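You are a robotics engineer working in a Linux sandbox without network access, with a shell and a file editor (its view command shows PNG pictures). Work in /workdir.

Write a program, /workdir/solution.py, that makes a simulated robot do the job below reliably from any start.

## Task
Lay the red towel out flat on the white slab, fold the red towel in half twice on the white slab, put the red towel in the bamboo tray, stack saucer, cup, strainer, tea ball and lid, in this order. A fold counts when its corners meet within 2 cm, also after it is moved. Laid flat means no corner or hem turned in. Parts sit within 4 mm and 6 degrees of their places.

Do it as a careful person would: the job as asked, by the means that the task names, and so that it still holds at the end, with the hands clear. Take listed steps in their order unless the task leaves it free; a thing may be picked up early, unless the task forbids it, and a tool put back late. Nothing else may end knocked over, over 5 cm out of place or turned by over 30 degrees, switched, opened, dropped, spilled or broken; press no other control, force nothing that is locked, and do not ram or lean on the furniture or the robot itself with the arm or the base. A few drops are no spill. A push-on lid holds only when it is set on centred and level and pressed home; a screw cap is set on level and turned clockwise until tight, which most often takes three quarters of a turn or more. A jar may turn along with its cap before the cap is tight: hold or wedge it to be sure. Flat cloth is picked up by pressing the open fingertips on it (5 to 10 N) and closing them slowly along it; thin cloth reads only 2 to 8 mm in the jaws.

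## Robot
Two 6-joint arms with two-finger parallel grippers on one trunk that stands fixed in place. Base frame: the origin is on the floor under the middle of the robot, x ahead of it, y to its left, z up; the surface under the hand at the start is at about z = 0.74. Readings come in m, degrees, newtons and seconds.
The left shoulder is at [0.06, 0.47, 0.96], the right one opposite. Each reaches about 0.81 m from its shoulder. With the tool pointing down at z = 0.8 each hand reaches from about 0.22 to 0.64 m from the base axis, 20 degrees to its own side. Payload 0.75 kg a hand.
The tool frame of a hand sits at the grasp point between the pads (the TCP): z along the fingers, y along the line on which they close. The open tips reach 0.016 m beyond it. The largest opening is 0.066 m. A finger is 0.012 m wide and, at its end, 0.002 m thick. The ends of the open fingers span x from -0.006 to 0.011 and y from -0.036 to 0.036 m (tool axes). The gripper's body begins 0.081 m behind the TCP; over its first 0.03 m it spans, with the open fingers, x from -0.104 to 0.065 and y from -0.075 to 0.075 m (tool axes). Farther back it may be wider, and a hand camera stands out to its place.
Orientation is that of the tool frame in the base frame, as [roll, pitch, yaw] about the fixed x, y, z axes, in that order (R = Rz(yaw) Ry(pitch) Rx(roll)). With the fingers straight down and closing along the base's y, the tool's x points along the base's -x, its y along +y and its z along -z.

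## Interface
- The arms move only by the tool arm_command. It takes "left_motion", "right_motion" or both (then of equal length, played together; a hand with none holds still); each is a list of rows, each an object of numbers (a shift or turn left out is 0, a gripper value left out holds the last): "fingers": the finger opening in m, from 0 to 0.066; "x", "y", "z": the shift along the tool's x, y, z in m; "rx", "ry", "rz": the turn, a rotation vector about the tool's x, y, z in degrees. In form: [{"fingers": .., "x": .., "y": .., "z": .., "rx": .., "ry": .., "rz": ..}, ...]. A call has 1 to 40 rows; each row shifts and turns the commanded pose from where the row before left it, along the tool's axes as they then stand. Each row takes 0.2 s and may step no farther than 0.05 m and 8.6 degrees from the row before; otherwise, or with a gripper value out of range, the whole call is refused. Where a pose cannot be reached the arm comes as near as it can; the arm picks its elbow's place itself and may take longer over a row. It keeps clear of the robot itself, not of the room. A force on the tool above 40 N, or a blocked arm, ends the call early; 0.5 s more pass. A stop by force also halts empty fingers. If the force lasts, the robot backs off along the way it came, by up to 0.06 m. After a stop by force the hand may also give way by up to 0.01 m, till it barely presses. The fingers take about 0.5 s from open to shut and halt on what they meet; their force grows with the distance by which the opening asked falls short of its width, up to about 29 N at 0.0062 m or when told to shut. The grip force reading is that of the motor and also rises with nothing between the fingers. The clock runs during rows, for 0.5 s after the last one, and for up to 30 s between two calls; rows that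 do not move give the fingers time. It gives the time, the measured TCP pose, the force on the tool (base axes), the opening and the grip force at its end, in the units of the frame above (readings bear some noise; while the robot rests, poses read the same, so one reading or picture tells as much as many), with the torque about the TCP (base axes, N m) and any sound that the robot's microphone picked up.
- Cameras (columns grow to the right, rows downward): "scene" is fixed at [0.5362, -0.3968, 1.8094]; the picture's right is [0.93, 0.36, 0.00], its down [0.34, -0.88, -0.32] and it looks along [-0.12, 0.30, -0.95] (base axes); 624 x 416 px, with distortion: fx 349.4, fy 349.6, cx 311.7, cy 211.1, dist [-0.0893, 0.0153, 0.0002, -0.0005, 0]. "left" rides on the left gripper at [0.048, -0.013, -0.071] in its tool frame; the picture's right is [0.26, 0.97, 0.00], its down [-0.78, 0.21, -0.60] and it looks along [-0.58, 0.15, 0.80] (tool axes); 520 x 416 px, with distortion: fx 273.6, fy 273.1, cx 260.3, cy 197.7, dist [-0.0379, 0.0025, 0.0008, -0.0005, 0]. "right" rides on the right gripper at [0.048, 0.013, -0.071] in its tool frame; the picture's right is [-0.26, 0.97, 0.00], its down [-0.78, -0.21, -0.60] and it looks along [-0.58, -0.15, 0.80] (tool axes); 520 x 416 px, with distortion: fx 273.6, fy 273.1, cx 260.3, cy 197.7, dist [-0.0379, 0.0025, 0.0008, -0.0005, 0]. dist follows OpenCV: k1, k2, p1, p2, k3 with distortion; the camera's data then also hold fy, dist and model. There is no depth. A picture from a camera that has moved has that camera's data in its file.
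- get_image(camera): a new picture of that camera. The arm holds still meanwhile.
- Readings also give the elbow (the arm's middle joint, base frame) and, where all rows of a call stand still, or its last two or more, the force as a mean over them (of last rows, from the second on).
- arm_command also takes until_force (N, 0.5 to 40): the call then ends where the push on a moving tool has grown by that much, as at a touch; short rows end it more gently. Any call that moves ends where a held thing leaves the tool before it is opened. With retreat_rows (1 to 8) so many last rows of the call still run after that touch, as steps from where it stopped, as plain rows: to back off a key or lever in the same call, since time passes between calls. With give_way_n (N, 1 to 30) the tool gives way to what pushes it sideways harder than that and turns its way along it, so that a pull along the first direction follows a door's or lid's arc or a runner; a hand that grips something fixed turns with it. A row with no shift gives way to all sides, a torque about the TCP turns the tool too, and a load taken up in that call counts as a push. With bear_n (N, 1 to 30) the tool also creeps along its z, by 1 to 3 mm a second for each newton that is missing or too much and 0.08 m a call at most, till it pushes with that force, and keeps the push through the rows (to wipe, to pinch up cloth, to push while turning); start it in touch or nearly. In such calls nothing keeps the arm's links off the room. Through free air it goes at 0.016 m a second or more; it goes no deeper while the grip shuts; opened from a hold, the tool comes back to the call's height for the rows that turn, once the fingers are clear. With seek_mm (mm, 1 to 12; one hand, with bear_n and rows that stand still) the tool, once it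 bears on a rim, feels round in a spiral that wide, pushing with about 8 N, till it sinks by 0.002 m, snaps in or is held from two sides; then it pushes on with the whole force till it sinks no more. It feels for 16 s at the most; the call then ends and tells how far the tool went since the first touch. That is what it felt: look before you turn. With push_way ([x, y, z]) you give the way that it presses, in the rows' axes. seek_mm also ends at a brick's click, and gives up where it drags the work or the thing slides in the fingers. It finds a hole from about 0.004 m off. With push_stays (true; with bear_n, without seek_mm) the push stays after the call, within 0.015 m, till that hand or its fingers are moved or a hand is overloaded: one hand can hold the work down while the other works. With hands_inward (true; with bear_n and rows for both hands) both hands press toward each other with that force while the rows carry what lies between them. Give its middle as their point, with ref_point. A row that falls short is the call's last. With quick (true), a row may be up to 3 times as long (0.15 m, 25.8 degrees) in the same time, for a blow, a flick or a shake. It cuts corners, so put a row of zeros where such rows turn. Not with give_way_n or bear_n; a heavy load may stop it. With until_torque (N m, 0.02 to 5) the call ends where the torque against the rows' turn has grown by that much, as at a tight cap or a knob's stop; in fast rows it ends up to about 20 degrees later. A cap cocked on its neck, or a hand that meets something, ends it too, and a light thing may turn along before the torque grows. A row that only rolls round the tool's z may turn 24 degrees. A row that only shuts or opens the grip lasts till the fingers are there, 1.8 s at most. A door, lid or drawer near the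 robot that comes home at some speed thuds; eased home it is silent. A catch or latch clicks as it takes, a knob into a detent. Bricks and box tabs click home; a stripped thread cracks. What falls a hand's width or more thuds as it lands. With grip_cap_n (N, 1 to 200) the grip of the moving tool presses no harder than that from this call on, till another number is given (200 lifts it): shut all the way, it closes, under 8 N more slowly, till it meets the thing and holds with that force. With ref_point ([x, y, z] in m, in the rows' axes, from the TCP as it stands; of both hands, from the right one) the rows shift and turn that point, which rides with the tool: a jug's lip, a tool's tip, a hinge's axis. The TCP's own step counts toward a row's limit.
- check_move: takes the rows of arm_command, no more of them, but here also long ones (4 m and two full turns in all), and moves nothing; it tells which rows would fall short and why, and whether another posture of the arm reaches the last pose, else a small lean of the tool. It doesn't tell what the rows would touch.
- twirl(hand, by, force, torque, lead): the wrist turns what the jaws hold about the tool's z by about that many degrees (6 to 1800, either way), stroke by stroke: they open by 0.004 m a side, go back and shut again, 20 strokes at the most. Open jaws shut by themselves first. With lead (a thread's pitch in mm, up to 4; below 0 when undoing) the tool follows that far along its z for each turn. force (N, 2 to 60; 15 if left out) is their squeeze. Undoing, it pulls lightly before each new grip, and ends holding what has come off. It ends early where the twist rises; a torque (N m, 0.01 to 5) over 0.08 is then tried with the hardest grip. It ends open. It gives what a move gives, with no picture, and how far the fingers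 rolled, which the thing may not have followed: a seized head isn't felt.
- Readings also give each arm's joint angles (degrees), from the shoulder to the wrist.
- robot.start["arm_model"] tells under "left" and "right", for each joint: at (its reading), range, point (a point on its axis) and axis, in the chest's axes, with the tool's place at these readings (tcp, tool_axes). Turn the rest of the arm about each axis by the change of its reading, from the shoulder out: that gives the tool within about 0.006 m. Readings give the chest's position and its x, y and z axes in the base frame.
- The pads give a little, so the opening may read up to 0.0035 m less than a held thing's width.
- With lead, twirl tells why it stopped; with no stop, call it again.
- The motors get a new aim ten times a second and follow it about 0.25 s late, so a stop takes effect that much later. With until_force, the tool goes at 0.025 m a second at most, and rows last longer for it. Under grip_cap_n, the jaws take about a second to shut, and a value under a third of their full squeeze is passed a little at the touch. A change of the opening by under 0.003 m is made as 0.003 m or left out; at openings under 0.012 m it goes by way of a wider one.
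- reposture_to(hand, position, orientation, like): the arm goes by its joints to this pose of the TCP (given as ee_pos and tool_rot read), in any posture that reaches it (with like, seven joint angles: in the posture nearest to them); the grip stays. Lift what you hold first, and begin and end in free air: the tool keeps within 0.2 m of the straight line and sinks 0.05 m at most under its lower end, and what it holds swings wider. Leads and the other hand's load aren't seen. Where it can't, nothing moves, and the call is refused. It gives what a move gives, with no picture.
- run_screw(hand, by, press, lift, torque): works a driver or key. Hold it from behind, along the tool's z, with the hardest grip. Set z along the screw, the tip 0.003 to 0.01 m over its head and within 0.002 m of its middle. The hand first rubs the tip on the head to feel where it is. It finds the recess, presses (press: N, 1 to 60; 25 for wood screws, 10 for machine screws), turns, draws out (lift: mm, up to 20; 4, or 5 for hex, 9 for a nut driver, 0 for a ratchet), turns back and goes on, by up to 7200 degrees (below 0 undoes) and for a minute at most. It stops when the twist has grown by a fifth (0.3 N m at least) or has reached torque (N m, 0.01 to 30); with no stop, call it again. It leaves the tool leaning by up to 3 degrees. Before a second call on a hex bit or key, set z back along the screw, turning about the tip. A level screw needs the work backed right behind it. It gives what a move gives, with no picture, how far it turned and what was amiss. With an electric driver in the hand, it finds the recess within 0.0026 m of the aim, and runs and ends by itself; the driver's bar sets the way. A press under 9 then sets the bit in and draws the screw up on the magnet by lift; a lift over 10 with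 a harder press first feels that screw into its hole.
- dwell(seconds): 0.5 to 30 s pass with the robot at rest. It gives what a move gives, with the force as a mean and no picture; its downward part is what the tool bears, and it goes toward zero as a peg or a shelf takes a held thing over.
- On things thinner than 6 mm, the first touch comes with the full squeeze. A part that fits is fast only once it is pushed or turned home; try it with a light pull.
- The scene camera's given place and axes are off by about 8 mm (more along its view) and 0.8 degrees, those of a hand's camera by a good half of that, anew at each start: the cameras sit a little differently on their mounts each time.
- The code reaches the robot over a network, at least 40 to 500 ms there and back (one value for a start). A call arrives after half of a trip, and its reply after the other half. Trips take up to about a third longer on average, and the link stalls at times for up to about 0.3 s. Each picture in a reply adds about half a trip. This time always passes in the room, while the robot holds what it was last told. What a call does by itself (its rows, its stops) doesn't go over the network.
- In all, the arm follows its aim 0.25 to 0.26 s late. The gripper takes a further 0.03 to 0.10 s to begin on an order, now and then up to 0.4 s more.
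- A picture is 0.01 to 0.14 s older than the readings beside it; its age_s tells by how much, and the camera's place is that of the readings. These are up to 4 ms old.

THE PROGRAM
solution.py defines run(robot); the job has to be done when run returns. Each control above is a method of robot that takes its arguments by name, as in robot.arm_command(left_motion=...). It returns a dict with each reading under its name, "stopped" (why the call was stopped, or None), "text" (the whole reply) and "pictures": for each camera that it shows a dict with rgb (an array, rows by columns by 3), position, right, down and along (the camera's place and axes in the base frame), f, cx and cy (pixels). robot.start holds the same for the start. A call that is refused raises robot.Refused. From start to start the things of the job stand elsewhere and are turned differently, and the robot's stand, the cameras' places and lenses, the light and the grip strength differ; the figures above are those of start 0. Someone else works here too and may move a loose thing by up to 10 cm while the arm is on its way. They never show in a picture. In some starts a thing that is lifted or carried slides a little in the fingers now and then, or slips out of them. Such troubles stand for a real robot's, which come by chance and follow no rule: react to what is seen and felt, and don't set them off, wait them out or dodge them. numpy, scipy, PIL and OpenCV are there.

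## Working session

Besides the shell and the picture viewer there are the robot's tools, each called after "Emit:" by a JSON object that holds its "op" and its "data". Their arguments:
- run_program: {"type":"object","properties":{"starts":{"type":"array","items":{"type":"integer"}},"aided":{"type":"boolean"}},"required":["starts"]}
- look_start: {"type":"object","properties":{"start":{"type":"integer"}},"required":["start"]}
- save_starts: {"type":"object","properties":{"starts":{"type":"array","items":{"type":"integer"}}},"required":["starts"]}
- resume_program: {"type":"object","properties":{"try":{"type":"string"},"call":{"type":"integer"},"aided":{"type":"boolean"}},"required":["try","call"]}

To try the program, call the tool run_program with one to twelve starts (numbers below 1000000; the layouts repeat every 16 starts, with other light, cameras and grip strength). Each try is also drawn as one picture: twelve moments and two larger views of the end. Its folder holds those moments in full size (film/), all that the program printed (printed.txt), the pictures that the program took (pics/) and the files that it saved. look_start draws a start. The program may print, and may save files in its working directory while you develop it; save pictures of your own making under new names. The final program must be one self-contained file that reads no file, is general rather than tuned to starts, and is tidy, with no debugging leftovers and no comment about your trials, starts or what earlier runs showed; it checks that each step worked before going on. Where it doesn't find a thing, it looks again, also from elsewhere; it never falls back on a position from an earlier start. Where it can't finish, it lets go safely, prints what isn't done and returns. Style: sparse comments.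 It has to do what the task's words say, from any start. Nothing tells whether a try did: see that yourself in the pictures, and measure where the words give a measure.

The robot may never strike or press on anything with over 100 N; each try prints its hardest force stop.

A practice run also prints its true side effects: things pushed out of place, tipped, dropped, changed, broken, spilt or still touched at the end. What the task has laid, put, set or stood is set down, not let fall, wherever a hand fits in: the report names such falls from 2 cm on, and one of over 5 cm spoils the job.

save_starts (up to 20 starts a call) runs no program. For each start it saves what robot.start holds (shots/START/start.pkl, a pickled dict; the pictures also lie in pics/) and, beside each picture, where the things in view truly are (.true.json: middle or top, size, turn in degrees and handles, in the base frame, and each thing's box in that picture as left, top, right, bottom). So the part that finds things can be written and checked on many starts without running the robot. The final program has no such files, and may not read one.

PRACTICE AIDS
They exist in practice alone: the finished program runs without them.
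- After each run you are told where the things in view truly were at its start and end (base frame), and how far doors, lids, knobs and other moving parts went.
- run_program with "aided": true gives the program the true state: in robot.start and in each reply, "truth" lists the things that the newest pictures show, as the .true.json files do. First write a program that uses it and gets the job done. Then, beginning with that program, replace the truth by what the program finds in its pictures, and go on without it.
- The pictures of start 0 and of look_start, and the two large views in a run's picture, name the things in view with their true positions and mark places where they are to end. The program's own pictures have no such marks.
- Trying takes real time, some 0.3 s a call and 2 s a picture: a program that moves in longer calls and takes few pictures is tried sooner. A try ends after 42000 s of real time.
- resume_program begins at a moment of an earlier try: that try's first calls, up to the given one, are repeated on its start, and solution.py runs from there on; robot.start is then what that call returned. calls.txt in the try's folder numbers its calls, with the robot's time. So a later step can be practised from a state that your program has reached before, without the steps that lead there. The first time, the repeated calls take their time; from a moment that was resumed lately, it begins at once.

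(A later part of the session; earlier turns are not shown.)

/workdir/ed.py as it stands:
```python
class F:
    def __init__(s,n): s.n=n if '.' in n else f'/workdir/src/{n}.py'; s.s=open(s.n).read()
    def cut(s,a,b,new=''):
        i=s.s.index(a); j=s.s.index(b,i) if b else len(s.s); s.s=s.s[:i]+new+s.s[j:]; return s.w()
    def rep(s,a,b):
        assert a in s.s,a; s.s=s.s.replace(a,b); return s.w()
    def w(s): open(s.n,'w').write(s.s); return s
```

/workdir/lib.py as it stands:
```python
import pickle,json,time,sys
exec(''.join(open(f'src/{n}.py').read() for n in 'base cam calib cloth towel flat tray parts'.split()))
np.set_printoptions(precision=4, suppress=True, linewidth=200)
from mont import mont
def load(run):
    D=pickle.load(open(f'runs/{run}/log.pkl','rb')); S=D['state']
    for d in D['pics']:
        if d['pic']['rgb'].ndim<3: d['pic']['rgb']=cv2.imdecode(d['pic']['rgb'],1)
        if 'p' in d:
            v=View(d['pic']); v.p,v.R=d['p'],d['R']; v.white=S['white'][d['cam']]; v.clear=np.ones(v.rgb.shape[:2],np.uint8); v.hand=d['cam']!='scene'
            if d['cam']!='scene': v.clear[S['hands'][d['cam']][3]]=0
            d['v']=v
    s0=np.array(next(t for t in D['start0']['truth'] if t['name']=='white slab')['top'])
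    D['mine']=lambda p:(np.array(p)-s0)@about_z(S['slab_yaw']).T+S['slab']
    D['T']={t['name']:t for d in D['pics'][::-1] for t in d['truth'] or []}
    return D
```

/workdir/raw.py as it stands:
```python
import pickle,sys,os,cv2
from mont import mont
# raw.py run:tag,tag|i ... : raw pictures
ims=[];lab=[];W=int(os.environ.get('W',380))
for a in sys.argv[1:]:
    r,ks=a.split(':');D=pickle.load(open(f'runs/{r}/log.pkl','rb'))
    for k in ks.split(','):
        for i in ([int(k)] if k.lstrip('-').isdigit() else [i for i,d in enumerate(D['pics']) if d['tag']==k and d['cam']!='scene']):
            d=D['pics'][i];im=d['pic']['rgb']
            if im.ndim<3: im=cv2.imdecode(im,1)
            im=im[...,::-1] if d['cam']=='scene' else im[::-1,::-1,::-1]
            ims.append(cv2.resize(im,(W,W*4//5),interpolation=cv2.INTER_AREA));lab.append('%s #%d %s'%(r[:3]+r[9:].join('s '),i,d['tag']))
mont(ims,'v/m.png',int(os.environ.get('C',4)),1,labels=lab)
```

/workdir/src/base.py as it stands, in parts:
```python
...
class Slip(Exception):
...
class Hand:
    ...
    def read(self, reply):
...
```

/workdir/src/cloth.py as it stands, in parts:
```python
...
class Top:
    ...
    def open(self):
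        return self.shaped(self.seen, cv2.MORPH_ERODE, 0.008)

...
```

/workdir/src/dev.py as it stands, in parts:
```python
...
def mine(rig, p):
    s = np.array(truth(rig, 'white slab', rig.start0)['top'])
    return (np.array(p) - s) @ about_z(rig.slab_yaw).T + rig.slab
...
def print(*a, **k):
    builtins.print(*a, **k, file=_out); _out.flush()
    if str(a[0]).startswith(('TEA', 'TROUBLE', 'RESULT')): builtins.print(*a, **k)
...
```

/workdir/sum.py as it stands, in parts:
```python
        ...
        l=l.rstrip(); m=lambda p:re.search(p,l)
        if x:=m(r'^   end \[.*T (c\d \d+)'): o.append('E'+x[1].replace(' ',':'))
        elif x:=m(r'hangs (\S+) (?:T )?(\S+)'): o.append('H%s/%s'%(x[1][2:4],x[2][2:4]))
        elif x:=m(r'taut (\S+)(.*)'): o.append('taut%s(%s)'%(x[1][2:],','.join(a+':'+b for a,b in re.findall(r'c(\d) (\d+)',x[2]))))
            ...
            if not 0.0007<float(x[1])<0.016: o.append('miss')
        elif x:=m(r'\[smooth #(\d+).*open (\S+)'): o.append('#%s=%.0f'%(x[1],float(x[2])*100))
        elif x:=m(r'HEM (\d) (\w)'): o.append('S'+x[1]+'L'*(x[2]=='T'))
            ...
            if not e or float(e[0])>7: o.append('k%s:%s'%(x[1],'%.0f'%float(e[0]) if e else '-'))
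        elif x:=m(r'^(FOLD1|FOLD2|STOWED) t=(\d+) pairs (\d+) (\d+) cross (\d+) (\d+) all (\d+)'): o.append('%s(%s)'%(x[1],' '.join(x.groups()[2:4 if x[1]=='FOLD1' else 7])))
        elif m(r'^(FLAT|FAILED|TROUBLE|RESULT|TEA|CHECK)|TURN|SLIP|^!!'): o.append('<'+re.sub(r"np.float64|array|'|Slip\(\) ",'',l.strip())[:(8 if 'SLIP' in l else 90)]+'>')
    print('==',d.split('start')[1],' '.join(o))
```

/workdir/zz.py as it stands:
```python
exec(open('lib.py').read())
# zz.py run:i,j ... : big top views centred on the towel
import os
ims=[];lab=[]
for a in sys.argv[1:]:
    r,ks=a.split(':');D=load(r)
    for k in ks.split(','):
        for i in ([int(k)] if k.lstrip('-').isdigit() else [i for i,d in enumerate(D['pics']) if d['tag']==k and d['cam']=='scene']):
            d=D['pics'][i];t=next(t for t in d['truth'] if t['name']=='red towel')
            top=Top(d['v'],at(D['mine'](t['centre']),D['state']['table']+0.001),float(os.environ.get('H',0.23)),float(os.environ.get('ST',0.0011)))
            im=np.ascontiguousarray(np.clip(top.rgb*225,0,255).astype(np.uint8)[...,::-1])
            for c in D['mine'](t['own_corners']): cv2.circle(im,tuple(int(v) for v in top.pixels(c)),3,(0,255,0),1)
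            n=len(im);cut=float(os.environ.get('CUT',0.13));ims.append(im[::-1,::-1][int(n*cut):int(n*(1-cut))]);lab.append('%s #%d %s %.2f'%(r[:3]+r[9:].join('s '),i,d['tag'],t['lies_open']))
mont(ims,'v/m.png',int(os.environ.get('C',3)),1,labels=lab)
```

Emit:
{"op": "run_program", "data": {"starts": [0,1,2,3,4,5,6,7,8,9,10,11], "aided": true}}

```text
start 0: the program ran to its end; ended at 569 s after 310 calls; force stops 0; side effects: towel tray was pushed out of place; picture: runs/133_start0/film.png
truly, at the start (base frame, m): red towel middle [0.526, 0.111, 0.76], its own corners [[0.582, 0.207, 0.742], [0.473, 0.121, 0.741], [0.503, -0.007, 0.741], [0.597, 0.148, 0.744]], 25% lying open; white slab top [0.448, -0.02, 0.74], turned -90.0 degrees; towel tray top [0.464, -0.36, 0.746], turned -104.0 degrees; green saucer middle [0.318, 0.258, 0.757], turned -25.0 degrees; green tea cup middle [0.421, 0.372, 0.783], turned -90.0 degrees; tea strainer middle [0.634, 0.316, 0.761], turned 72.0 degrees; pressed tea ball middle [0.535, 0.277, 0.762], turned -91.0 degrees; green cup lid middle [0.309, 0.372, 0.766], turned 86.0 degrees; tea board middle [0.423, 0.325, 0.747], turned -90.0 degrees
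truly, at the end (base frame, m): red towel middle [0.405, -0.041, 0.744], its own corners [[0.475, 0.153, 0.741], [0.472, -0.227, 0.745], [0.443, -0.234, 0.741], [0.476, 0.126, 0.741]], 50% lying open; white slab top [0.448, -0.02, 0.74], turned -90.0 degrees; towel tray top [0.452, -0.51, 0.746], turned -164.0 degrees; green saucer middle [0.318, 0.258, 0.757], turned -25.0 degrees; green tea cup middle [0.421, 0.372, 0.783], turned -90.0 degrees; tea strainer middle [0.634, 0.316, 0.761], turned 72.0 degrees; pressed tea ball middle [0.535, 0.277, 0.762], turned -91.0 degrees; green cup lid middle [0.309, 0.372, 0.766], turned 86.0 degrees; bamboo tray middle [0.452, -0.51, 0.751], turned -164.0 degrees; tea board middle [0.423, 0.325, 0.747], turned -90.0 degrees
TROUBLE the towel did not come out neatly folded

start 1: the program ran to its end; ended at 671 s after 356 calls; force stops 0; side effects: towel tray was pushed out of place; picture: runs/133_start1/film.png
truly, at the start (base frame, m): red towel middle [0.51, 0.071, 0.762], its own corners [[0.546, 0.179, 0.742], [0.462, 0.063, 0.741], [0.536, -0.044, 0.741], [0.604, 0.169, 0.741]], 24% lying open; white slab top [0.448, -0.02, 0.74], turned -90.0 degrees; towel tray top [0.408, -0.339, 0.746], turned -89.0 degrees; green saucer middle [0.306, 0.364, 0.757], turned -4.0 degrees; green tea cup middle [0.402, 0.37, 0.783], turned -92.0 degrees; tea strainer middle [0.427, 0.254, 0.771], turned -108.0 degrees; pressed tea ball middle [0.512, 0.271, 0.762], turned -94.0 degrees; green cup lid middle [0.548, 0.386, 0.766], turned 112.0 degrees; tea board middle [0.402, 0.323, 0.747], turned -92.0 degrees; bamboo tray middle [0.408, -0.339, 0.751], turned -89.0 degrees
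truly, at the end (base frame, m): red towel middle [0.42, -0.035, 0.744], its own corners [[0.448, 0.157, 0.741], [0.478, -0.225, 0.741], [0.481, -0.235, 0.744], [0.483, 0.147, 0.741]], 49% lying open; white slab top [0.448, -0.02, 0.74], turned -90.0 degrees; towel tray top [0.447, -0.522, 0.746], turned -163.0 degrees; green saucer middle [0.306, 0.364, 0.757], turned -4.0 degrees; green tea cup middle [0.402, 0.37, 0.783], turned -92.0 degrees; tea strainer middle [0.427, 0.254, 0.771], turned -108.0 degrees; pressed tea ball middle [0.512, 0.271, 0.762], turned -94.0 degrees; green cup lid middle [0.548, 0.386, 0.766], turned 112.0 degrees; bamboo tray middle [0.447, -0.522, 0.751], turned -163.0 degrees; tea board middle [0.402, 0.323, 0.747], turned -92.0 degrees
TROUBLE the towel did not come out neatly folded

start 2: the program ran to its end; ended at 601 s after 336 calls; force stops 0; side effects: towel tray was pushed out of place; picture: runs/133_start2/film.png
truly, at the start (base frame, m): red towel middle [0.595, 0.174, 0.762], its own corners [[0.614, 0.284, 0.742], [0.545, 0.157, 0.741], [0.584, 0.044, 0.741], [0.68, 0.236, 0.741]], 23% lying open; white slab top [0.448, 0.03, 0.74], turned -90.0 degrees; towel tray top [0.466, -0.365, 0.746], turned -78.0 degrees; green saucer middle [0.314, 0.348, 0.757], turned -168.0 degrees; green tea cup middle [0.676, 0.348, 0.773], turned 108.0 degrees; tea strainer middle [0.435, 0.305, 0.771], turned 163.0 degrees; pressed tea ball middle [0.535, 0.327, 0.762], turned -91.0 degrees; green cup lid middle [0.483, 0.446, 0.766], turned 3.0 degrees; tea board middle [0.423, 0.375, 0.747], turned -90.0 degrees; bamboo tray middle [0.466, -0.365, 0.751], turned -78.0 degrees
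truly, at the end (base frame, m): red towel middle [0.355, -0.087, 0.744], its own corners [[0.395, 0.03, 0.741], [0.394, 0.003, 0.76], [0.392, 0.001, 0.755], [0.39, 0.029, 0.742]], 28% lying open; white slab top [0.448, 0.03, 0.74], turned -90.0 degrees; towel tray top [0.459, -0.512, 0.746], turned -163.0 degrees; green saucer middle [0.314, 0.348, 0.757], turned -168.0 degrees; green tea cup middle [0.676, 0.348, 0.773], turned 108.0 degrees; tea strainer middle [0.435, 0.305, 0.771], turned 163.0 degrees; pressed tea ball middle [0.535, 0.327, 0.762], turned -91.0 degrees; green cup lid middle [0.483, 0.446, 0.766], turned 3.0 degrees; bamboo tray middle [0.459, -0.512, 0.751], turned -163.0 degrees; tea board middle [0.423, 0.375, 0.747], turned -90.0 degrees
TROUBLE the towel did not come out neatly folded

start 3: the program ran to its end; ended at 709 s after 381 calls; force stops 0; side effects: towel tray was pushed out of place; picture: runs/133_start3/film.png
truly, at the start (base frame, m): red towel middle [0.507, 0.099, 0.762], its own corners [[0.529, 0.206, 0.741], [0.463, 0.086, 0.741], [0.537, -0.018, 0.741], [0.594, 0.161, 0.741]], 22% lying open; white slab top [0.448, -0.02, 0.74], turned -90.0 degrees; towel tray top [0.44, -0.411, 0.746], turned -95.0 degrees; green saucer middle [0.344, 0.3, 0.757], turned -163.0 degrees; green tea cup middle [0.472, 0.354, 0.783], turned -87.0 degrees; tea strainer middle [0.499, 0.272, 0.771], turned 15.0 degrees; pressed tea ball middle [0.59, 0.265, 0.762], turned -89.0 degrees; green cup lid middle [0.71, 0.282, 0.756], turned -15.0 degrees; tea board middle [0.476, 0.307, 0.747], turned -87.0 degrees
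truly, at the end (base frame, m): red towel middle [0.413, -0.038, 0.744], its own corners [[0.477, 0.145, 0.743], [0.458, -0.226, 0.745], [0.492, -0.227, 0.745], [0.44, 0.127, 0.741]], 51% lying open; white slab top [0.448, -0.02, 0.74], turned -90.0 degrees; towel tray top [0.454, -0.514, 0.746], turned -163.0 degrees; green saucer middle [0.344, 0.3, 0.757], turned -163.0 degrees; green tea cup middle [0.472, 0.354, 0.783], turned -87.0 degrees; tea strainer middle [0.499, 0.272, 0.771], turned 15.0 degrees; pressed tea ball middle [0.59, 0.265, 0.762], turned -89.0 degrees; green cup lid middle [0.71, 0.282, 0.756], turned -15.0 degrees; bamboo tray middle [0.454, -0.514, 0.751], turned -163.0 degrees; tea board middle [0.476, 0.307, 0.747], turned -87.0 degrees
TROUBLE the towel did not come out neatly folded

start 4: the program ran to its end; ended at 704 s after 369 calls; force stops 0; side effects: towel tray was pushed out of place; picture: runs/133_start4/film.png
truly, at the start (base frame, m): red towel middle [0.569, 0.129, 0.764], its own corners [[0.626, 0.22, 0.741], [0.52, 0.125, 0.741], [0.514, 0.022, 0.741], [0.688, 0.154, 0.741]], 22% lying open; white slab top [0.448, 0.03, 0.74], turned -90.0 degrees; towel tray top [0.437, -0.258, 0.746], turned -76.0 degrees; green saucer middle [0.302, 0.361, 0.757], turned 94.0 degrees; green tea cup middle [0.408, 0.405, 0.783], turned -88.0 degrees; tea strainer middle [0.439, 0.311, 0.771], turned -88.0 degrees; pressed tea ball middle [0.526, 0.315, 0.762], turned -89.0 degrees; green cup lid middle [0.678, 0.369, 0.756], turned -109.0 degrees; tea board middle [0.412, 0.358, 0.747], turned -88.0 degrees; bamboo tray middle [0.437, -0.258, 0.751], turned -76.0 degrees
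truly, at the end (base frame, m): red towel middle [0.443, 0.043, 0.746], its own corners [[0.325, -0.129, 0.755], [0.455, 0.206, 0.745], [0.539, 0.216, 0.752], [0.538, -0.153, 0.741]], 63% lying open; white slab top [0.448, 0.03, 0.74], turned -90.0 degrees; towel tray top [0.456, -0.511, 0.746], turned -163.0 degrees; green saucer middle [0.302, 0.361, 0.757], turned 94.0 degrees; green tea cup middle [0.408, 0.405, 0.783], turned -88.0 degrees; tea strainer middle [0.439, 0.311, 0.771], turned -88.0 degrees; pressed tea ball middle [0.526, 0.315, 0.762], turned -89.0 degrees; green cup lid middle [0.678, 0.369, 0.756], turned -109.0 degrees; bamboo tray middle [0.456, -0.511, 0.751], turned -163.0 degrees; tea board middle [0.412, 0.358, 0.747], turned -88.0 degrees
TROUBLE the towel did not come out neatly folded

start 5: the program ran to its end; ended at 620 s after 292 calls; force stops 0; side effects: towel tray was pushed out of place; picture: runs/133_start5/film.png
truly, at the start (base frame, m): red towel middle [0.585, 0.047, 0.761], its own corners [[0.565, 0.155, 0.741], [0.541, 0.019, 0.742], [0.63, -0.052, 0.741], [0.652, 0.103, 0.741]], 20% lying open; white slab top [0.498, -0.02, 0.74], turned -90.0 degrees; towel tray top [0.433, -0.326, 0.746], turned -94.0 degrees; green saucer middle [0.365, 0.244, 0.757], turned 48.0 degrees; green tea cup middle [0.52, 0.365, 0.783], turned -104.0 degrees; tea strainer middle [0.504, 0.241, 0.771], turned 36.0 degrees; pressed tea ball middle [0.596, 0.276, 0.762], turned -91.0 degrees; green cup lid middle [0.645, 0.346, 0.763], turned -104.0 degrees; tea board middle [0.484, 0.323, 0.747], turned -90.0 degrees; bamboo tray middle [0.433, -0.326, 0.751], turned -94.0 degrees
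truly, at the end (base frame, m): red towel middle [0.453, -0.043, 0.747], its own corners [[0.509, 0.117, 0.769], [0.58, -0.22, 0.741], [0.391, -0.141, 0.759], [0.414, 0.123, 0.766]], 55% lying open; white slab top [0.498, -0.02, 0.74], turned -90.0 degrees; towel tray top [0.504, -0.514, 0.746], turned -164.0 degrees; green saucer middle [0.365, 0.244, 0.757], turned 48.0 degrees; green tea cup middle [0.52, 0.365, 0.783], turned -104.0 degrees; tea strainer middle [0.504, 0.241, 0.771], turned 36.0 degrees; pressed tea ball middle [0.596, 0.276, 0.762], turned -91.0 degrees; green cup lid middle [0.645, 0.346, 0.763], turned -104.0 degrees; bamboo tray middle [0.504, -0.514, 0.751], turned -164.0 degrees; tea board middle [0.484, 0.323, 0.747], turned -90.0 degrees
TROUBLE the towel did not come out neatly folded

start 6: the program ran to its end; ended at 651 s after 293 calls; force stops 0; side effects: towel tray was pushed out of place; picture: runs/133_start6/film.png
truly, at the start (base frame, m): red towel middle [0.565, 0.076, 0.762], its own corners [[0.61, 0.183, 0.741], [0.508, 0.082, 0.742], [0.561, -0.024, 0.741], [0.677, 0.101, 0.749]], 19% lying open; white slab top [0.498, -0.02, 0.74], turned -90.0 degrees; towel tray top [0.459, -0.415, 0.746], turned -82.0 degrees; green saucer middle [0.325, 0.243, 0.757], turned 113.0 degrees; green tea cup middle [0.451, 0.369, 0.783], turned -90.0 degrees; tea strainer middle [0.469, 0.25, 0.771], turned -160.0 degrees; pressed tea ball middle [0.565, 0.274, 0.762], turned -92.0 degrees; green cup lid middle [0.586, 0.392, 0.766], turned -164.0 degrees; tea board middle [0.453, 0.322, 0.747], turned -90.0 degrees
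truly, at the end (base frame, m): red towel middle [0.424, -0.038, 0.742], its own corners [[0.311, 0.176, 0.746], [0.283, -0.214, 0.758], [0.537, -0.248, 0.741], [0.577, 0.132, 0.754]], 97% lying open; white slab top [0.498, -0.02, 0.74], turned -90.0 degrees; towel tray top [0.507, -0.513, 0.746], turned -163.0 degrees; green saucer middle [0.325, 0.243, 0.757], turned 113.0 degrees; green tea cup middle [0.451, 0.369, 0.783], turned -90.0 degrees; tea strainer middle [0.469, 0.25, 0.771], turned -160.0 degrees; pressed tea ball middle [0.565, 0.274, 0.762], turned -92.0 degrees; green cup lid middle [0.586, 0.392, 0.766], turned -164.0 degrees; bamboo tray middle [0.507, -0.513, 0.751], turned -163.0 degrees; tea board middle [0.453, 0.322, 0.747], turned -90.0 degrees
TROUBLE the towel did not come out neatly folded

start 7: the program ran to its end; ended at 819 s after 420 calls; force stops 0; side effects: towel tray was pushed out of place; picture: runs/133_start7/film.png
truly, at the start (base frame, m): red towel middle [0.567, 0.102, 0.761], its own corners [[0.609, 0.216, 0.742], [0.519, 0.11, 0.741], [0.555, -0.01, 0.741], [0.668, 0.121, 0.741]], 25% lying open; white slab top [0.448, 0.03, 0.74], turned -90.0 degrees; towel tray top [0.386, -0.348, 0.746], turned -88.0 degrees; green saucer middle [0.681, 0.282, 0.747], turned -93.0 degrees; green tea cup middle [0.311, 0.442, 0.783], turned 166.0 degrees; tea strainer middle [0.433, 0.316, 0.771], turned 85.0 degrees; pressed tea ball middle [0.51, 0.318, 0.762], turned -92.0 degrees; green cup lid middle [0.565, 0.407, 0.762], turned -7.0 degrees; tea board middle [0.399, 0.367, 0.747], turned -91.0 degrees; bamboo tray middle [0.386, -0.348, 0.751], turned -88.0 degrees
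truly, at the end (base frame, m): red towel middle [0.406, 0.005, 0.745], its own corners [[0.445, -0.193, 0.754], [0.439, 0.16, 0.741], [0.454, 0.203, 0.741], [0.487, -0.173, 0.751]], 49% lying open; white slab top [0.448, 0.03, 0.74], turned -90.0 degrees; towel tray top [0.456, -0.516, 0.746], turned -162.0 degrees; green saucer middle [0.681, 0.282, 0.747], turned -93.0 degrees; green tea cup middle [0.311, 0.442, 0.783], turned 166.0 degrees; tea strainer middle [0.433, 0.316, 0.771], turned 85.0 degrees; pressed tea ball middle [0.51, 0.318, 0.762], turned -92.0 degrees; green cup lid middle [0.565, 0.407, 0.762], turned -7.0 degrees; bamboo tray middle [0.456, -0.516, 0.751], turned -162.0 degrees; tea board middle [0.399, 0.367, 0.747], turned -91.0 degrees
TROUBLE the towel did not come out neatly folded

start 8: the program ran to its end; ended at 916 s after 428 calls; force stops 0; side effects: towel tray was pushed out of place; picture: runs/133_start8/film.png
truly, at the start (base frame, m): red towel middle [0.578, 0.054, 0.761], its own corners [[0.61, 0.162, 0.741], [0.527, 0.043, 0.741], [0.551, -0.066, 0.741], [0.642, 0.112, 0.741]], 19% lying open; white slab top [0.498, -0.07, 0.74], turned -90.0 degrees; towel tray top [0.457, -0.425, 0.746], turned -86.0 degrees; green saucer middle [0.426, 0.22, 0.757], turned -86.0 degrees; green tea cup middle [0.51, 0.302, 0.783], turned -86.0 degrees; tea strainer middle [0.544, 0.209, 0.771], turned -86.0 degrees; pressed tea ball middle [0.631, 0.216, 0.762], turned -87.0 degrees; green cup lid middle [0.612, 0.305, 0.766], turned -86.0 degrees; tea board middle [0.515, 0.255, 0.747], turned -86.0 degrees
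truly, at the end (base frame, m): red towel middle [0.455, -0.09, 0.745], its own corners [[0.598, 0.066, 0.747], [0.478, -0.216, 0.742], [0.408, -0.258, 0.741], [0.446, 0.087, 0.743]], 64% lying open; white slab top [0.498, -0.07, 0.74], turned -90.0 degrees; towel tray top [0.511, -0.539, 0.746], turned -163.0 degrees; green saucer middle [0.426, 0.22, 0.757], turned -86.0 degrees; green tea cup middle [0.51, 0.302, 0.783], turned -86.0 degrees; tea strainer middle [0.544, 0.209, 0.771], turned -86.0 degrees; pressed tea ball middle [0.631, 0.216, 0.762], turned -87.0 degrees; green cup lid middle [0.612, 0.305, 0.766], turned -86.0 degrees; bamboo tray middle [0.511, -0.539, 0.751], turned -163.0 degrees
TROUBLE the towel did not come out neatly folded

start 9: the program ran to its end; ended at 773 s after 393 calls; force stops 0; side effects: towel tray was pushed out of place; picture: runs/133_start9/film.png
truly, at the start (base frame, m): red towel middle [0.563, 0.052, 0.76], its own corners [[0.603, 0.163, 0.741], [0.512, 0.047, 0.741], [0.54, -0.07, 0.741], [0.663, 0.089, 0.741]], 22% lying open; white slab top [0.448, -0.02, 0.74], turned -90.0 degrees; towel tray top [0.435, -0.298, 0.746], turned -84.0 degrees; green saucer middle [0.303, 0.278, 0.757], turned -137.0 degrees; green tea cup middle [0.668, 0.216, 0.773], turned -141.0 degrees; tea strainer middle [0.464, 0.261, 0.771], turned 169.0 degrees; pressed tea ball middle [0.53, 0.27, 0.762], turned -87.0 degrees; green cup lid middle [0.551, 0.357, 0.766], turned -88.0 degrees; bamboo tray middle [0.435, -0.298, 0.751], turned -84.0 degrees
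truly, at the end (base frame, m): red towel middle [0.411, -0.075, 0.744], its own corners [[0.495, 0.141, 0.749], [0.518, -0.222, 0.741], [0.448, -0.192, 0.748], [0.244, 0.079, 0.757]], 84% lying open; white slab top [0.448, -0.02, 0.74], turned -90.0 degrees; towel tray top [0.455, -0.517, 0.746], turned -163.0 degrees; green saucer middle [0.303, 0.278, 0.757], turned -137.0 degrees; green tea cup middle [0.668, 0.216, 0.773], turned -141.0 degrees; tea strainer middle [0.464, 0.261, 0.771], turned 169.0 degrees; pressed tea ball middle [0.53, 0.27, 0.762], turned -87.0 degrees; green cup lid middle [0.551, 0.357, 0.766], turned -88.0 degrees; bamboo tray middle [0.455, -0.517, 0.751], turned -163.0 degrees; tea board middle [0.415, 0.309, 0.747], turned -86.0 degrees
TROUBLE the towel did not come out neatly folded

start 10: the program ran to its end; ended at 706 s after 373 calls; force stops 0; side effects: towel tray was pushed out of place; picture: runs/133_start10/film.png
truly, at the start (base frame, m): red towel middle [0.554, 0.105, 0.76], its own corners [[0.548, 0.225, 0.74], [0.489, 0.09, 0.741], [0.607, 0.009, 0.741], [0.583, 0.228, 0.741]], 27% lying open; white slab top [0.448, -0.02, 0.74], turned -90.0 degrees; towel tray top [0.421, -0.305, 0.746], turned -81.0 degrees; green saucer middle [0.315, 0.262, 0.758], turned -87.0 degrees; green tea cup middle [0.4, 0.342, 0.783], turned -87.0 degrees; tea strainer middle [0.49, 0.325, 0.772], turned -34.0 degrees; pressed tea ball middle [0.52, 0.254, 0.763], turned -97.0 degrees; green cup lid middle [0.747, 0.298, 0.756], turned -51.0 degrees; tea board middle [0.405, 0.295, 0.748], turned -87.0 degrees; bamboo tray middle [0.421, -0.305, 0.751], turned -81.0 degrees
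truly, at the end (base frame, m): red towel middle [0.403, -0.111, 0.744], its own corners [[0.457, -0.315, 0.743], [0.479, 0.074, 0.743], [0.44, 0.096, 0.748], [0.455, -0.28, 0.741]], 50% lying open; white slab top [0.448, -0.02, 0.74], turned -90.0 degrees; towel tray top [0.46, -0.513, 0.746], turned -163.0 degrees; green saucer middle [0.279, 0.248, 0.757], turned -105.0 degrees; green tea cup middle [0.385, 0.299, 0.783], turned -104.0 degrees; tea strainer middle [0.466, 0.257, 0.771], turned -51.0 degrees; pressed tea ball middle [0.473, 0.178, 0.762], turned -108.0 degrees; green cup lid middle [0.747, 0.298, 0.756], turned -51.0 degrees; bamboo tray middle [0.46, -0.513, 0.751], turned -163.0 degrees; tea board middle [0.376, 0.253, 0.747], turned -104.0 degrees
TROUBLE the towel did not come out neatly folded

start 11: the program ran to its end; ended at 616 s after 349 calls; force stops 0; side effects: towel tray was pushed out of place; picture: runs/133_start11/film.png
truly, at the start (base frame, m): red towel middle [0.598, 0.093, 0.761], its own corners [[0.636, 0.204, 0.742], [0.543, 0.086, 0.741], [0.574, -0.04, 0.741], [0.655, 0.157, 0.741]], 24% lying open; white slab top [0.498, 0.03, 0.74], turned -90.0 degrees; towel tray top [0.462, -0.335, 0.746], turned -120.0 degrees; green saucer middle [0.381, 0.341, 0.757], turned -93.0 degrees; green tea cup middle [0.542, 0.432, 0.783], turned -154.0 degrees; tea strainer middle [0.497, 0.316, 0.771], turned -93.0 degrees; pressed tea ball middle [0.584, 0.312, 0.762], turned -94.0 degrees; green cup lid middle [0.676, 0.446, 0.756], turned -137.0 degrees; tea board middle [0.474, 0.365, 0.747], turned -93.0 degrees; bamboo tray middle [0.462, -0.335, 0.751], turned -120.0 degrees
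truly, at the end (base frame, m): red towel middle [0.466, 0.037, 0.744], its own corners [[0.49, 0.223, 0.761], [0.34, -0.11, 0.748], [0.557, -0.174, 0.741], [0.546, 0.201, 0.754]], 69% lying open; white slab top [0.498, 0.03, 0.74], turned -90.0 degrees; towel tray top [0.51, -0.503, 0.746], turned -161.0 degrees; green saucer middle [0.381, 0.341, 0.757], turned -93.0 degrees; green tea cup middle [0.542, 0.432, 0.783], turned -154.0 degrees; tea strainer middle [0.497, 0.316, 0.771], turned -93.0 degrees; pressed tea ball middle [0.584, 0.312, 0.762], turned -94.0 degrees; green cup lid middle [0.676, 0.446, 0.756], turned -137.0 degrees; bamboo tray middle [0.51, -0.503, 0.751], turned -161.0 degrees; tea board middle [0.474, 0.365, 0.747], turned -93.0 degrees
TROUBLE the towel did not come out neatly folded
```

```bash
cd /workdir && python3 - <<'E'
from ed import F
f=F('sum.py')
f.rep("m(r'HEM (\\d) (\\w)'): o.append('S'+x[1]+'L'*(x[2]=='T'))","m(r'HEM (\\d)'): o.append('S'+x[1])")
f.cut("        elif x:=m(r'^(FOLD1","        elif m(r'^(FLAT","""        elif x:=m(r'^(FOLD) t=(\\d+) pairs (\\d+) (\\d+) cross (\\d+) (\\d+) all (\\d+)'): o.append('FOLD(%s)'%' '.join(v for v in x.groups()[2:7] if int(v)<300))
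        elif x:=m(r'^FAILED (.*?) \\[(.*)\\] (\\d+)'): o.append('<X %s%s %s>\\n  '%(x[1].replace('Slip()',''),'/'.join(w.split()[0].strip("'") for w in x[2].split(', ')),x[3]))
""")
f.rep("o.append('#%s=%.0f'%(x[1],float(x[2])*100))","o.append('%.0f'%(float(x[2])*100))")
f.rep("o.append('E'+x[1].replace(' ',':'))","pass").rep("o.append('H%s/%s'%(x[1][2:4],x[2][2:4]))","o.append('H'+x[1][2:4])")
E
python3 sum.py 133
```

```text
== 0 H45 taut427(0:31,2:19) taut301(3:11,2:19) 79 S2 82 S6 86 S2 97 <FLAT 0.97 0.762 227.2> FOLD(36 19) <X first_fold/folded 257>
   H33 taut305(0:119,2:2) H39 taut431(0:14,2:2) taut335(0:14,1:16) 82 S6 90 S2 97 k0:7 k3:10 S0 97 k0:- k3:10 S3 97 <FLAT 0.96 0.754 534.6> FOLD(27 30) <X first_fold/folded 567>
   <TROUBLE the towel did not come out neatly folded>
== 1 H41 taut365(3:25,1:32) H44 taut424(3:25,1:30) taut345(0:6,1:27) 25 <X flatten 213>
   H43 taut406(0:6,2:24) H39 taut403(0:7,2:39) taut324(0:7,1:22) 76 <X flatten 370>
   H42 taut403(0:22,2:16) H38 taut422(0:21,2:27) taut338(0:21,1:6) 72 S6 <!! hands 12 mm apart 536.5> <!! hands 9 mm apart 543.3> 72 S6 84 S2 94 S2 95 S3 97 <FLAT 0.97 0.751 639.7> FOLD(36 11) <X first_fold/folded 669>
   <TROUBLE the towel did not come out neatly folded>
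== 2 H45 taut431(2:11,0:22) taut320(2:11,3:23) 75 S6 81 S2 86 S2 99 <FLAT 0.99 0.749 235.6> FOLD(12 66) <X first_fold/folded 261>
   miss H29 H42 taut379(1:73,3:38) H39 taut431(1:9,3:32) taut325(2:28,3:32) 93 S2 97 S2 99 k2:9 <FLAT 0.98 0.755 520.4> FOLD(18 15) FOLD(33 31 5 6 33) <X second_fold/folded 598>
   <TROUBLE the towel did not come out neatly folded>
== 3 H41 taut432(0:25,2:46) taut301(3:22,2:45) 86 S6 <!! hands 11 mm apart 155.0> <!! hands 10 mm apart 162.7> 91 S1 99 <FLAT 0.99 0.752 208.3> FOLD(26 10) <X first_fold/folded 238>
   miss H25 H39 taut364(3:20,1:74) H42 taut403(3:19,1:11) taut339(0:6,1:10) 74 <X flatten 455>
   H45 taut434(0:36,2:18) taut339(3:2,2:18) 84 S2 88 S2 90 S3 89 S6 92 S1 93 S6 96 <FLAT 0.96 0.758 673.9> FOLD(41 34) <X first_fold/folded 707>
   <TROUBLE the towel did not come out neatly folded>
== 4 H45 taut427(2:11,0:10) taut305(2:11,3:29) 85 S6 90 S1 99 <FLAT 0.99 0.751 210.3> FOLD(74 41) <X first_fold/folded 239>
   H34 taut364(1:85,3:1) H45 taut436(1:2,3:2) taut338(2:22,3:3) 91 S1 99 k2:- S2 99 <FLAT 0.98 0.755 467.8> FOLD(20 37) <X first_fold/folded 500>
   H32 taut325(1:123,3:30) H45 taut420(1:21,3:30) taut334(1:21,0:19) 62 S6 <!! hands 10 mm apart 669.4> <!! hands 12 mm apart 677.4> 62 S6 <!! hands 11 mm apart 686.0> 63 <X flatten 702>
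   <TROUBLE the towel did not come out neatly folded>
== 5 H45 taut424(0:28,2:16) taut324(3:21,2:16) 54 S6 53 S6 53 S2 63 <X flatten 256>
   H45 taut433(0:13,2:29) taut337(0:13,1:28) 98 k0:- S0 98 k0:- S0 97 k0:- <X flatten 429>
   H45 taut422(3:13,1:29) miss taut306(3:13,2:47) 56 S6 55 S6 55 <X flatten 617>
   <TROUBLE the towel did not come out neatly folded>
== 6 H44 taut426(0:26,2:22) taut286(3:21,2:23) 80 S6 83 S2 93 S1 97 S2 98 k3:- S3 98 k3:- S3 98 k3:- <X flatten 357>
   H41 taut434(0:25,2:25) taut320(0:25,1:26) 78 S6 87 S2 96 k2:9 S2 97 k0:- k2:10 S2 97 k0:- k2:10 S0 97 k2:10 <X flatten 643>
   <TROUBLE the towel did not come out neatly folded>
== 7 H44 taut366(0:30,2:34) H36 taut400(0:28,2:34) H39 taut429(0:28,2:36) taut315(3:22,2:35) 93 k1:8 k3:12 S3 98 <FLAT 0.98 0.751 323.3> FOLD(6 13) FOLD(28 23 37 18 37) <X second_fold/folded 410>
   H37 taut304(2:42,0:79) H37 taut399(2:43,0:38) H42 taut428(2:29,0:39) miss taut286(1:25,0:39) 65 S6 73 S4 89 S1 97 k3:11 S3 97 k3:12 S3 96 <FLAT 0.96 0.75 785.4> FOLD(47 46) <X first_fold/folded 817>
   <TROUBLE the towel did not come out neatly folded>
== 8 H44 taut432(0:28,2:21) taut330(3:22,2:21) 63 S6 64 S6 63 <X flatten 222>
   H45 taut433(3:16,1:9) taut331(0:29,1:8) 85 S6 89 S2 98 <FLAT 0.95 0.758 436.4> FOLD(20 74) <X first_fold/folded 473>
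   miss H29 H33 taut344(3:78,1:17) H36 taut374(3:91,1:11) H38 taut365(0:51,1:10) H39 taut364(0:45,2:8) H40 taut405(0:15,2:9) taut335(3:14,2:9) 63 S6 63 S6 64 <X flatten 913>
   <TROUBLE the towel did not come out neatly folded>
== 9 H41 taut383(0:19,2:14) H38 taut403(0:30,2:14) taut274(3:17,2:13) 64 <X flatten 202>
   H45 taut422(0:14,2:30) taut324(0:13,1:9) 94 S2 94 S1 96 <FLAT 0.96 0.757 369.7> FOLD(46 39) <X first_fold/folded 397>
   H37 taut283(0:29,2:93) H40 taut357(0:29,2:9) H36 taut416(0:18,2:32) taut346(3:5,2:32) 63 S6 66 S6 69 S2 68 S6 73 S3 75 S6 81 S2 83 S3 84 <X flatten 770>
   <TROUBLE the towel did not come out neatly folded>
== 10 H38 taut357(2:103,0:33) H42 taut431(2:27,0:32) taut332(2:26,3:15) 84 S6 89 S2 97 S1 100 k2:- S2 99 <FLAT 0.99 0.754 339.6> FOLD(33 76) <X first_fold/folded 374>
   H33 miss taut322(2:37,0:102) H39 taut424(2:36,0:24) taut320(2:37,3:1) 89 S1 94 S1 96 S1 96 k2:- S2 97 S0 97 <FLAT 0.98 0.756 670.5> FOLD(35 45) <X first_fold/folded 703>
   <TROUBLE the towel did not come out neatly folded>
== 11 H36 taut404(0:32,2:20) H43 miss taut431(0:42,2:18) taut343(3:18,2:18) 85 S6 92 S1 99 k1:8 S1 99 k1:8 S3 99 k1:8 S2 100 k1:9 k3:8 S3 99 k1:9 S1 99 k1:10 S1 99 k1:8 k3:- S3 99 k1:10 k3:- S1 99 k3:- <X flatten 444>
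   H45 taut423(0:24,2:25) taut336(0:23,1:4) 62 S6 63 S6 64 S1 69 <X flatten 614>
   <TROUBLE the towel did not come out neatly folded>
```

```bash
cd /workdir && for s in 0 1 2 3 7 10; do echo == $s; grep -E "^(flat|hang|touch|FOLD) " runs/133_start$s/mine.txt | sed -E 's/pairs.*all [0-9]+//; s/,//g' | head -4; done;  H=.25 ST=.002 C=6 CUT=0.15 python3 zz.py $(for s in 0 1 2 3 4 5 6 7 8 9 10 11; do echo 133_start$s:flat,folded; done)
```

```text
== 0
flat t=227  [[-138 -192 1] [-126 195 1] [137 196 8] [132 -182 22]] hands [126 -179 119] [-114 177 119] 0.066 0.066
hang t=245  [[-14 -176 14] [-29 178 49] [-6 199 58] [6 -162 17]] hands [0 -115 146] [-2 114 155] 0.0019 0.0075
touch t=247  [[60 -189 1] [82 194 1] [101 205 1] [67 -149 1]] hands [164 -114 57] [164 113 52] 0.0019 0.0076
FOLD t=257  [[73 192 1] [63 -186 4] [50 -200 1] [68 156 1]]
== 1
flat t=640  [[128 -202 10] [141 181 9] [-131 203 7] [-138 -184 1]] hands [122 -189 121] [-119 188 120] 0.0659 0.0659
hang t=658  [[5 -198 32] [11 169 20] [-7 184 23] [-1 -183 29]] hands [-2 -113 152] [-1 114 149] 0.0021 0.0023
touch t=660  [[100 -192 1] [69 187 1] [61 198 3] [53 -180 1]] hands [160 -115 53] [160 119 54] 0.0021 0.0023
FOLD t=669  [[29 193 1] [59 -190 1] [62 -200 4] [64 182 1]]
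== 2
flat t=236  [[-136 197 5] [-130 -189 5] [138 -194 1] [135 196 1]] hands [126 -180 120] [-125 183 118] 0.0661 0.0661
hang t=251  [[-18 162 12] [-20 -125 24] [0 -184 22] [-5 172 17]] hands [0 -112 151] [1 113 144] 0.0023 0.002
touch t=252  [[60 181 8] [56 -130 7] [68 -194 12] [72 188 9]] hands [160 -114 54] [160 113 59] 0.0023 0.002
FOLD t=262  [[78 -183 10] [78 126 7] [67 191 12] [69 -191 12]]
== 3
flat t=208  [[-138 -191 1] [-126 193 3] [148 192 3] [134 -197 12]] hands [123 -182 118] [-113 175 119] 0.066 0.0656
hang t=227  [[-2 -181 14] [-3 173 43] [19 186 44] [25 -175 22]] hands [1 -114 146] [-2 114 153] 0.002 0.0072
touch t=229  [[64 -191 4] [83 193 2] [100 196 1] [88 -177 1]] hands [161 -116 60] [159 114 54] 0.002 0.0074
FOLD t=238  [[73 191 5] [56 -193 4] [50 -200 1] [53 176 1]]
== 7
flat t=323  [[-130 -198 1] [-133 194 1] [141 195 9] [135 -184 11]] hands [127 -171 120] [-123 180 119] 0.066 0.066
hang t=345  [[-2 -191 27] [5 166 6] [17 186 8] [20 -180 31]] hands [-1 -115 152] [2 115 138] 0.0021 0.0021
touch t=347  [[55 -186 5] [66 190 1] [82 203 1] [65 -183 1]] hands [161 -115 52] [157 114 63] 0.0021 0.0021
FOLD t=357  [[68 195 6] [73 -185 2] [67 -196 1] [69 191 1]]
== 10
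flat t=340  [[-134 201 1] [-137 -190 1] [136 -203 1] [139 190 13]] hands [116 -582 290] [141 419 288] 0.066 0.066
hang t=363  [[-31 196 54] [-48 -118 26] [21 -181 32] [16 167 12]] hands [3 -113 145] [-1 113 141] 0.0031 0.002
touch t=364  [[93 204 1] [55 -157 2] [112 -207 1] [72 185 1]] hands [160 -114 54] [160 116 57] 0.0031 0.002
FOLD t=375  [[48 -206 2] [80 143 1] [41 208 1] [74 -186 1]]
```

View /workdir/v/m.png

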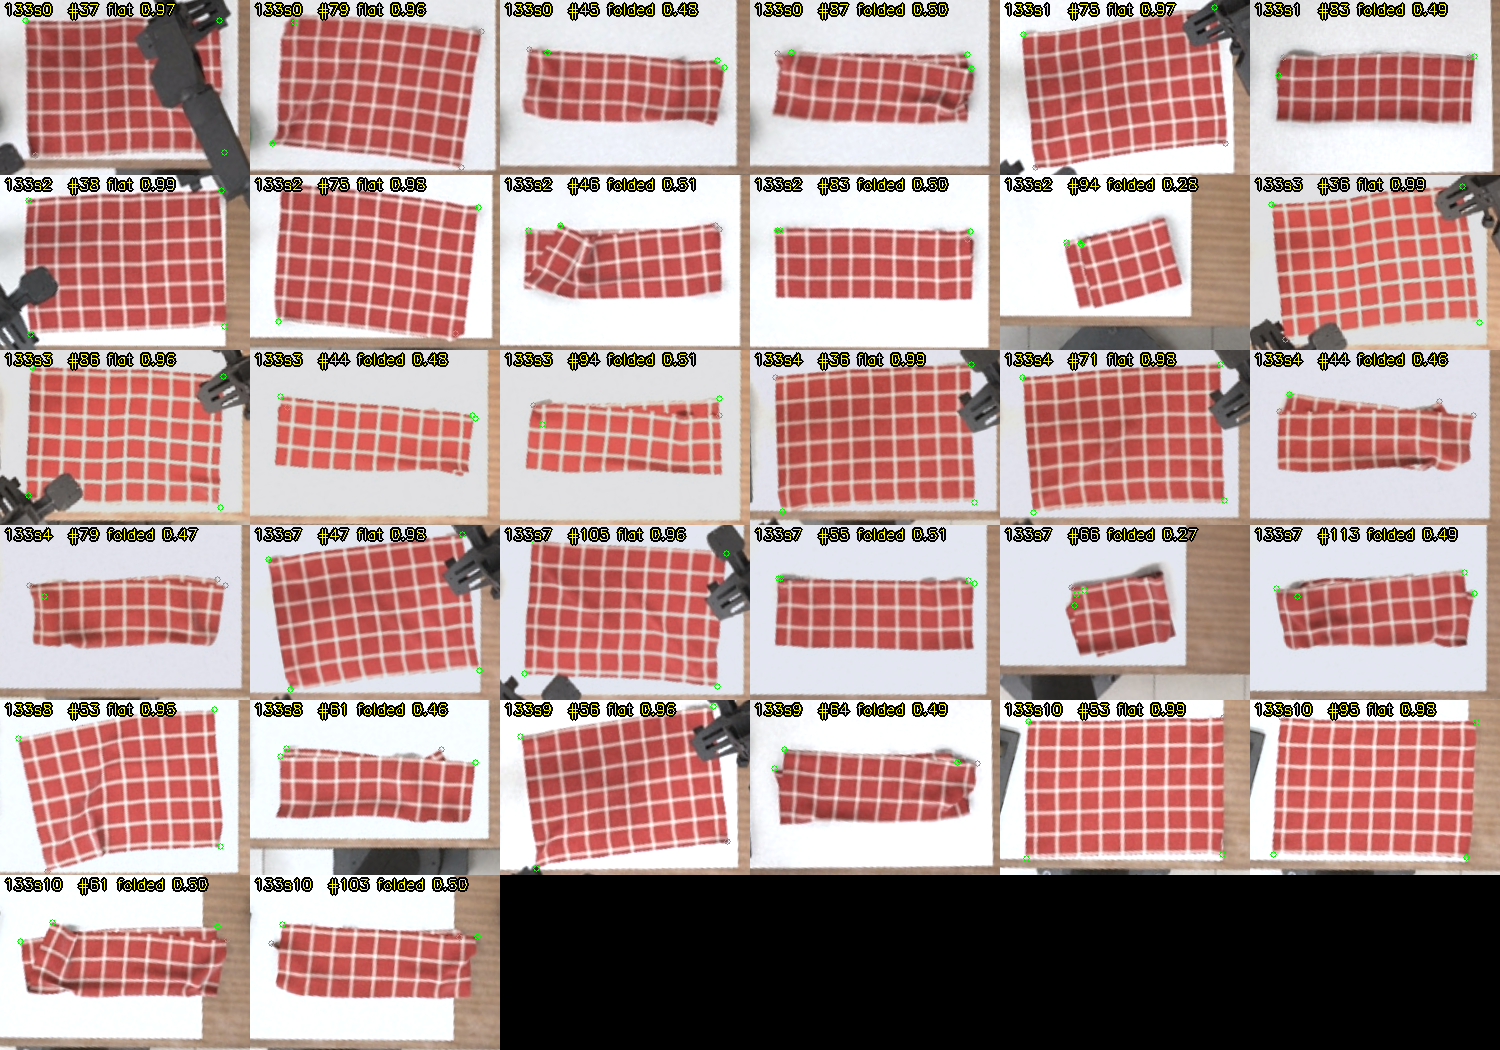

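```bash
cd /workdir
python3 - <<'E'
import re,glob
for s in range(12):
    L=open(f'runs/133_start{s}/mine.txt').read().split('\n')
    for i,l in enumerate(L):
        if l.startswith('flat t'):
            B=L[i:i+16]; g=lambda p:[re.sub(r'[ ,]+',' ',re.sub(r'^.*?(\[)',r'\1',b,count=1)) for b in B if b.startswith(p)]
            print(s,l.split()[1],'DOWN',*g('   down')[:2],'SHUT',*g('   shut')[:2],'\n     HANG',g('hang')[0].split(' hands')[0],'->',[b for b in B if b.startswith('FOLD')][0].split()[6:8])
E
W=250 C=6 python3 raw.py 133_start0:40,41 133_start2:41,42,78,79 133_start3:39,40 133_start4:39,40 133_start7:50,51 133_start10:56,57 133_start8:56,57 133_start9:59,60
```

```text
0 t=227 DOWN [0.7 0.5 2.6] tilt 12 [0. 0. 1.9] tilt 12 SHUT [ 1.8 -1.8 2.8] 0.0019 [0.3 1.4 1.9] 0.0076 
     HANG [[-14 -176 14] [-29 178 49] [-6 199 58] [6 -162 17]] -> ['36', '19']
0 t=535 DOWN [ 3.5 -0.3 6.2] tilt 13 [-0.9 0.6 3.8] tilt 12 SHUT [3.6 0. 5.5] 0.0019 [-1.1 2. 2.2] 0.0021 
     HANG [[-2 -183 28] [19 163 26] [-9 197 75] [-7 -151 32]] -> ['27', '30']
1 t=640 DOWN [ 0.7 -0.4 2.8] tilt 12 [ 0.3 -2.2 3.2] tilt 12 SHUT [ 1.7 -3.7 3.6] 0.0021 [2.6 1. 4.8] 0.0023 
     HANG [[5 -198 32] [11 169 20] [-7 184 23] [-1 -183 29]] -> ['36', '11']
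2 t=236 DOWN [ 0.6 -2.3 1.9] tilt 12 [1.4 0.9 2.2] tilt 12 SHUT [ 0.9 -3. 2.8] 0.0023 [3.6 2.7 3.6] 0.002 
     HANG [[-18 162 12] [-20 -125 24] [0 -184 22] [-5 172 17]] -> ['12', '66']
2 t=520 DOWN [ 2.4 -3.3 7.8] tilt 13 [1. 1.8 5.1] tilt 13 SHUT [ 1.3 -3.1 4.8] 0.002 [1. 4.1 5.1] 0.0029 
     HANG [[-27 162 19] [7 -173 20] [9 -163 20] [-21 165 30]] -> ['18', '15']
3 t=208 DOWN [ 0.5 -2.9 2. ] tilt 13 [0.3 0.8 2. ] tilt 12 SHUT [-0.6 -4.3 1.8] 0.002 [0.9 1.3 2. ] 0.0072 
     HANG [[-2 -181 14] [-3 173 43] [19 186 44] [25 -175 22]] -> ['26', '10']
3 t=674 DOWN [ 0.3 -1.9 2. ] tilt 12 [-0. -0.1 1.9] tilt 12 SHUT [ 3.2 -2.5 4. ] 0.002 [3.7 0.8 2.7] 0.002 
     HANG [[1 -169 15] [9 174 42] [10 184 5] [13 -155 20]] -> ['41', '34']
4 t=210 DOWN [1.7 1.5 2.5] tilt 12 [ 0.3 -0.8 1.6] tilt 12 SHUT [ 5.3 -0.8 4.7] 0.0019 [ 1.2 -0.5 2.5] 0.0023 
     HANG [[3 185 35] [0 -177 40] [7 -169 2] [37 128 9]] -> ['74', '41']
4 t=468 DOWN [ 0.4 -1.3 2.1] tilt 12 [ 0.5 -0.2 1.7] tilt 12 SHUT [ 1.4 -5.5 3.2] 0.0023 [1.9 1.4 2.2] 0.0023 
     HANG [[-17 195 53] [-5 -185 44] [12 -202 63] [54 157 32]] -> ['20', '37']
7 t=323 DOWN [ 0.5 -0.3 4.7] tilt 12 [0.4 0.3 1.7] tilt 12 SHUT [ 1.4 -2.5 5.2] 0.0021 [1.5 2.1 2.4] 0.0021 
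     HANG [[-2 -191 27] [5 166 6] [17 186 8] [20 -180 31]] -> ['6', '13']
7 t=785 DOWN [ 0.1 -0.1 2.3] tilt 12 [-3. 0.4 1.9] tilt 12 SHUT [ 3.3 -1.7 3.3] 0.0021 [-1. 4.4 4.1] 0.0021 
     HANG [[-2 197 49] [49 -148 29] [-33 -195 52] [-50 164 25]] -> ['47', '46']
8 t=436 DOWN [-0.1 0.4 4.5] tilt 12 [0.2 0.8 2.8] tilt 12 SHUT [-1.3 1.3 1.5] 0.002 [2.9 2.5 3.5] 0.0064 
     HANG [[11 -154 14] [-8 121 5] [1 169 22] [-4 -167 30]] -> ['20', '74']
9 t=370 DOWN [ 1.1 -3.1 2.8] tilt 12 [0.3 0.5 2. ] tilt 12 SHUT [ 0.6 -5. 2.9] 0.0021 [1.5 0.9 2.6] 0.0022 
     HANG [[13 -201 53] [33 146 19] [-7 200 63] [-29 -161 22]] -> ['46', '39']
10 t=340 DOWN [ 1.3 -2. 8.3] tilt 13 [ 0.7 -0.3 2.6] tilt 12 SHUT [ 3.7 -2.9 3.8] 0.0031 [3.3 2.4 3.5] 0.002 
     HANG [[-31 196 54] [-48 -118 26] [21 -181 32] [16 167 12]] -> ['33', '76']
10 t=670 DOWN [ 0.9 -2.3 6.3] tilt 13 [1.2 1.3 2.7] tilt 12 SHUT [-0.6 -2.1 3.1] 0.002 [3.1 5.3 4.9] 0.0024 
     HANG [[-2 194 37] [-34 -154 16] [0 -203 45] [28 168 16]] -> ['35', '45']
```

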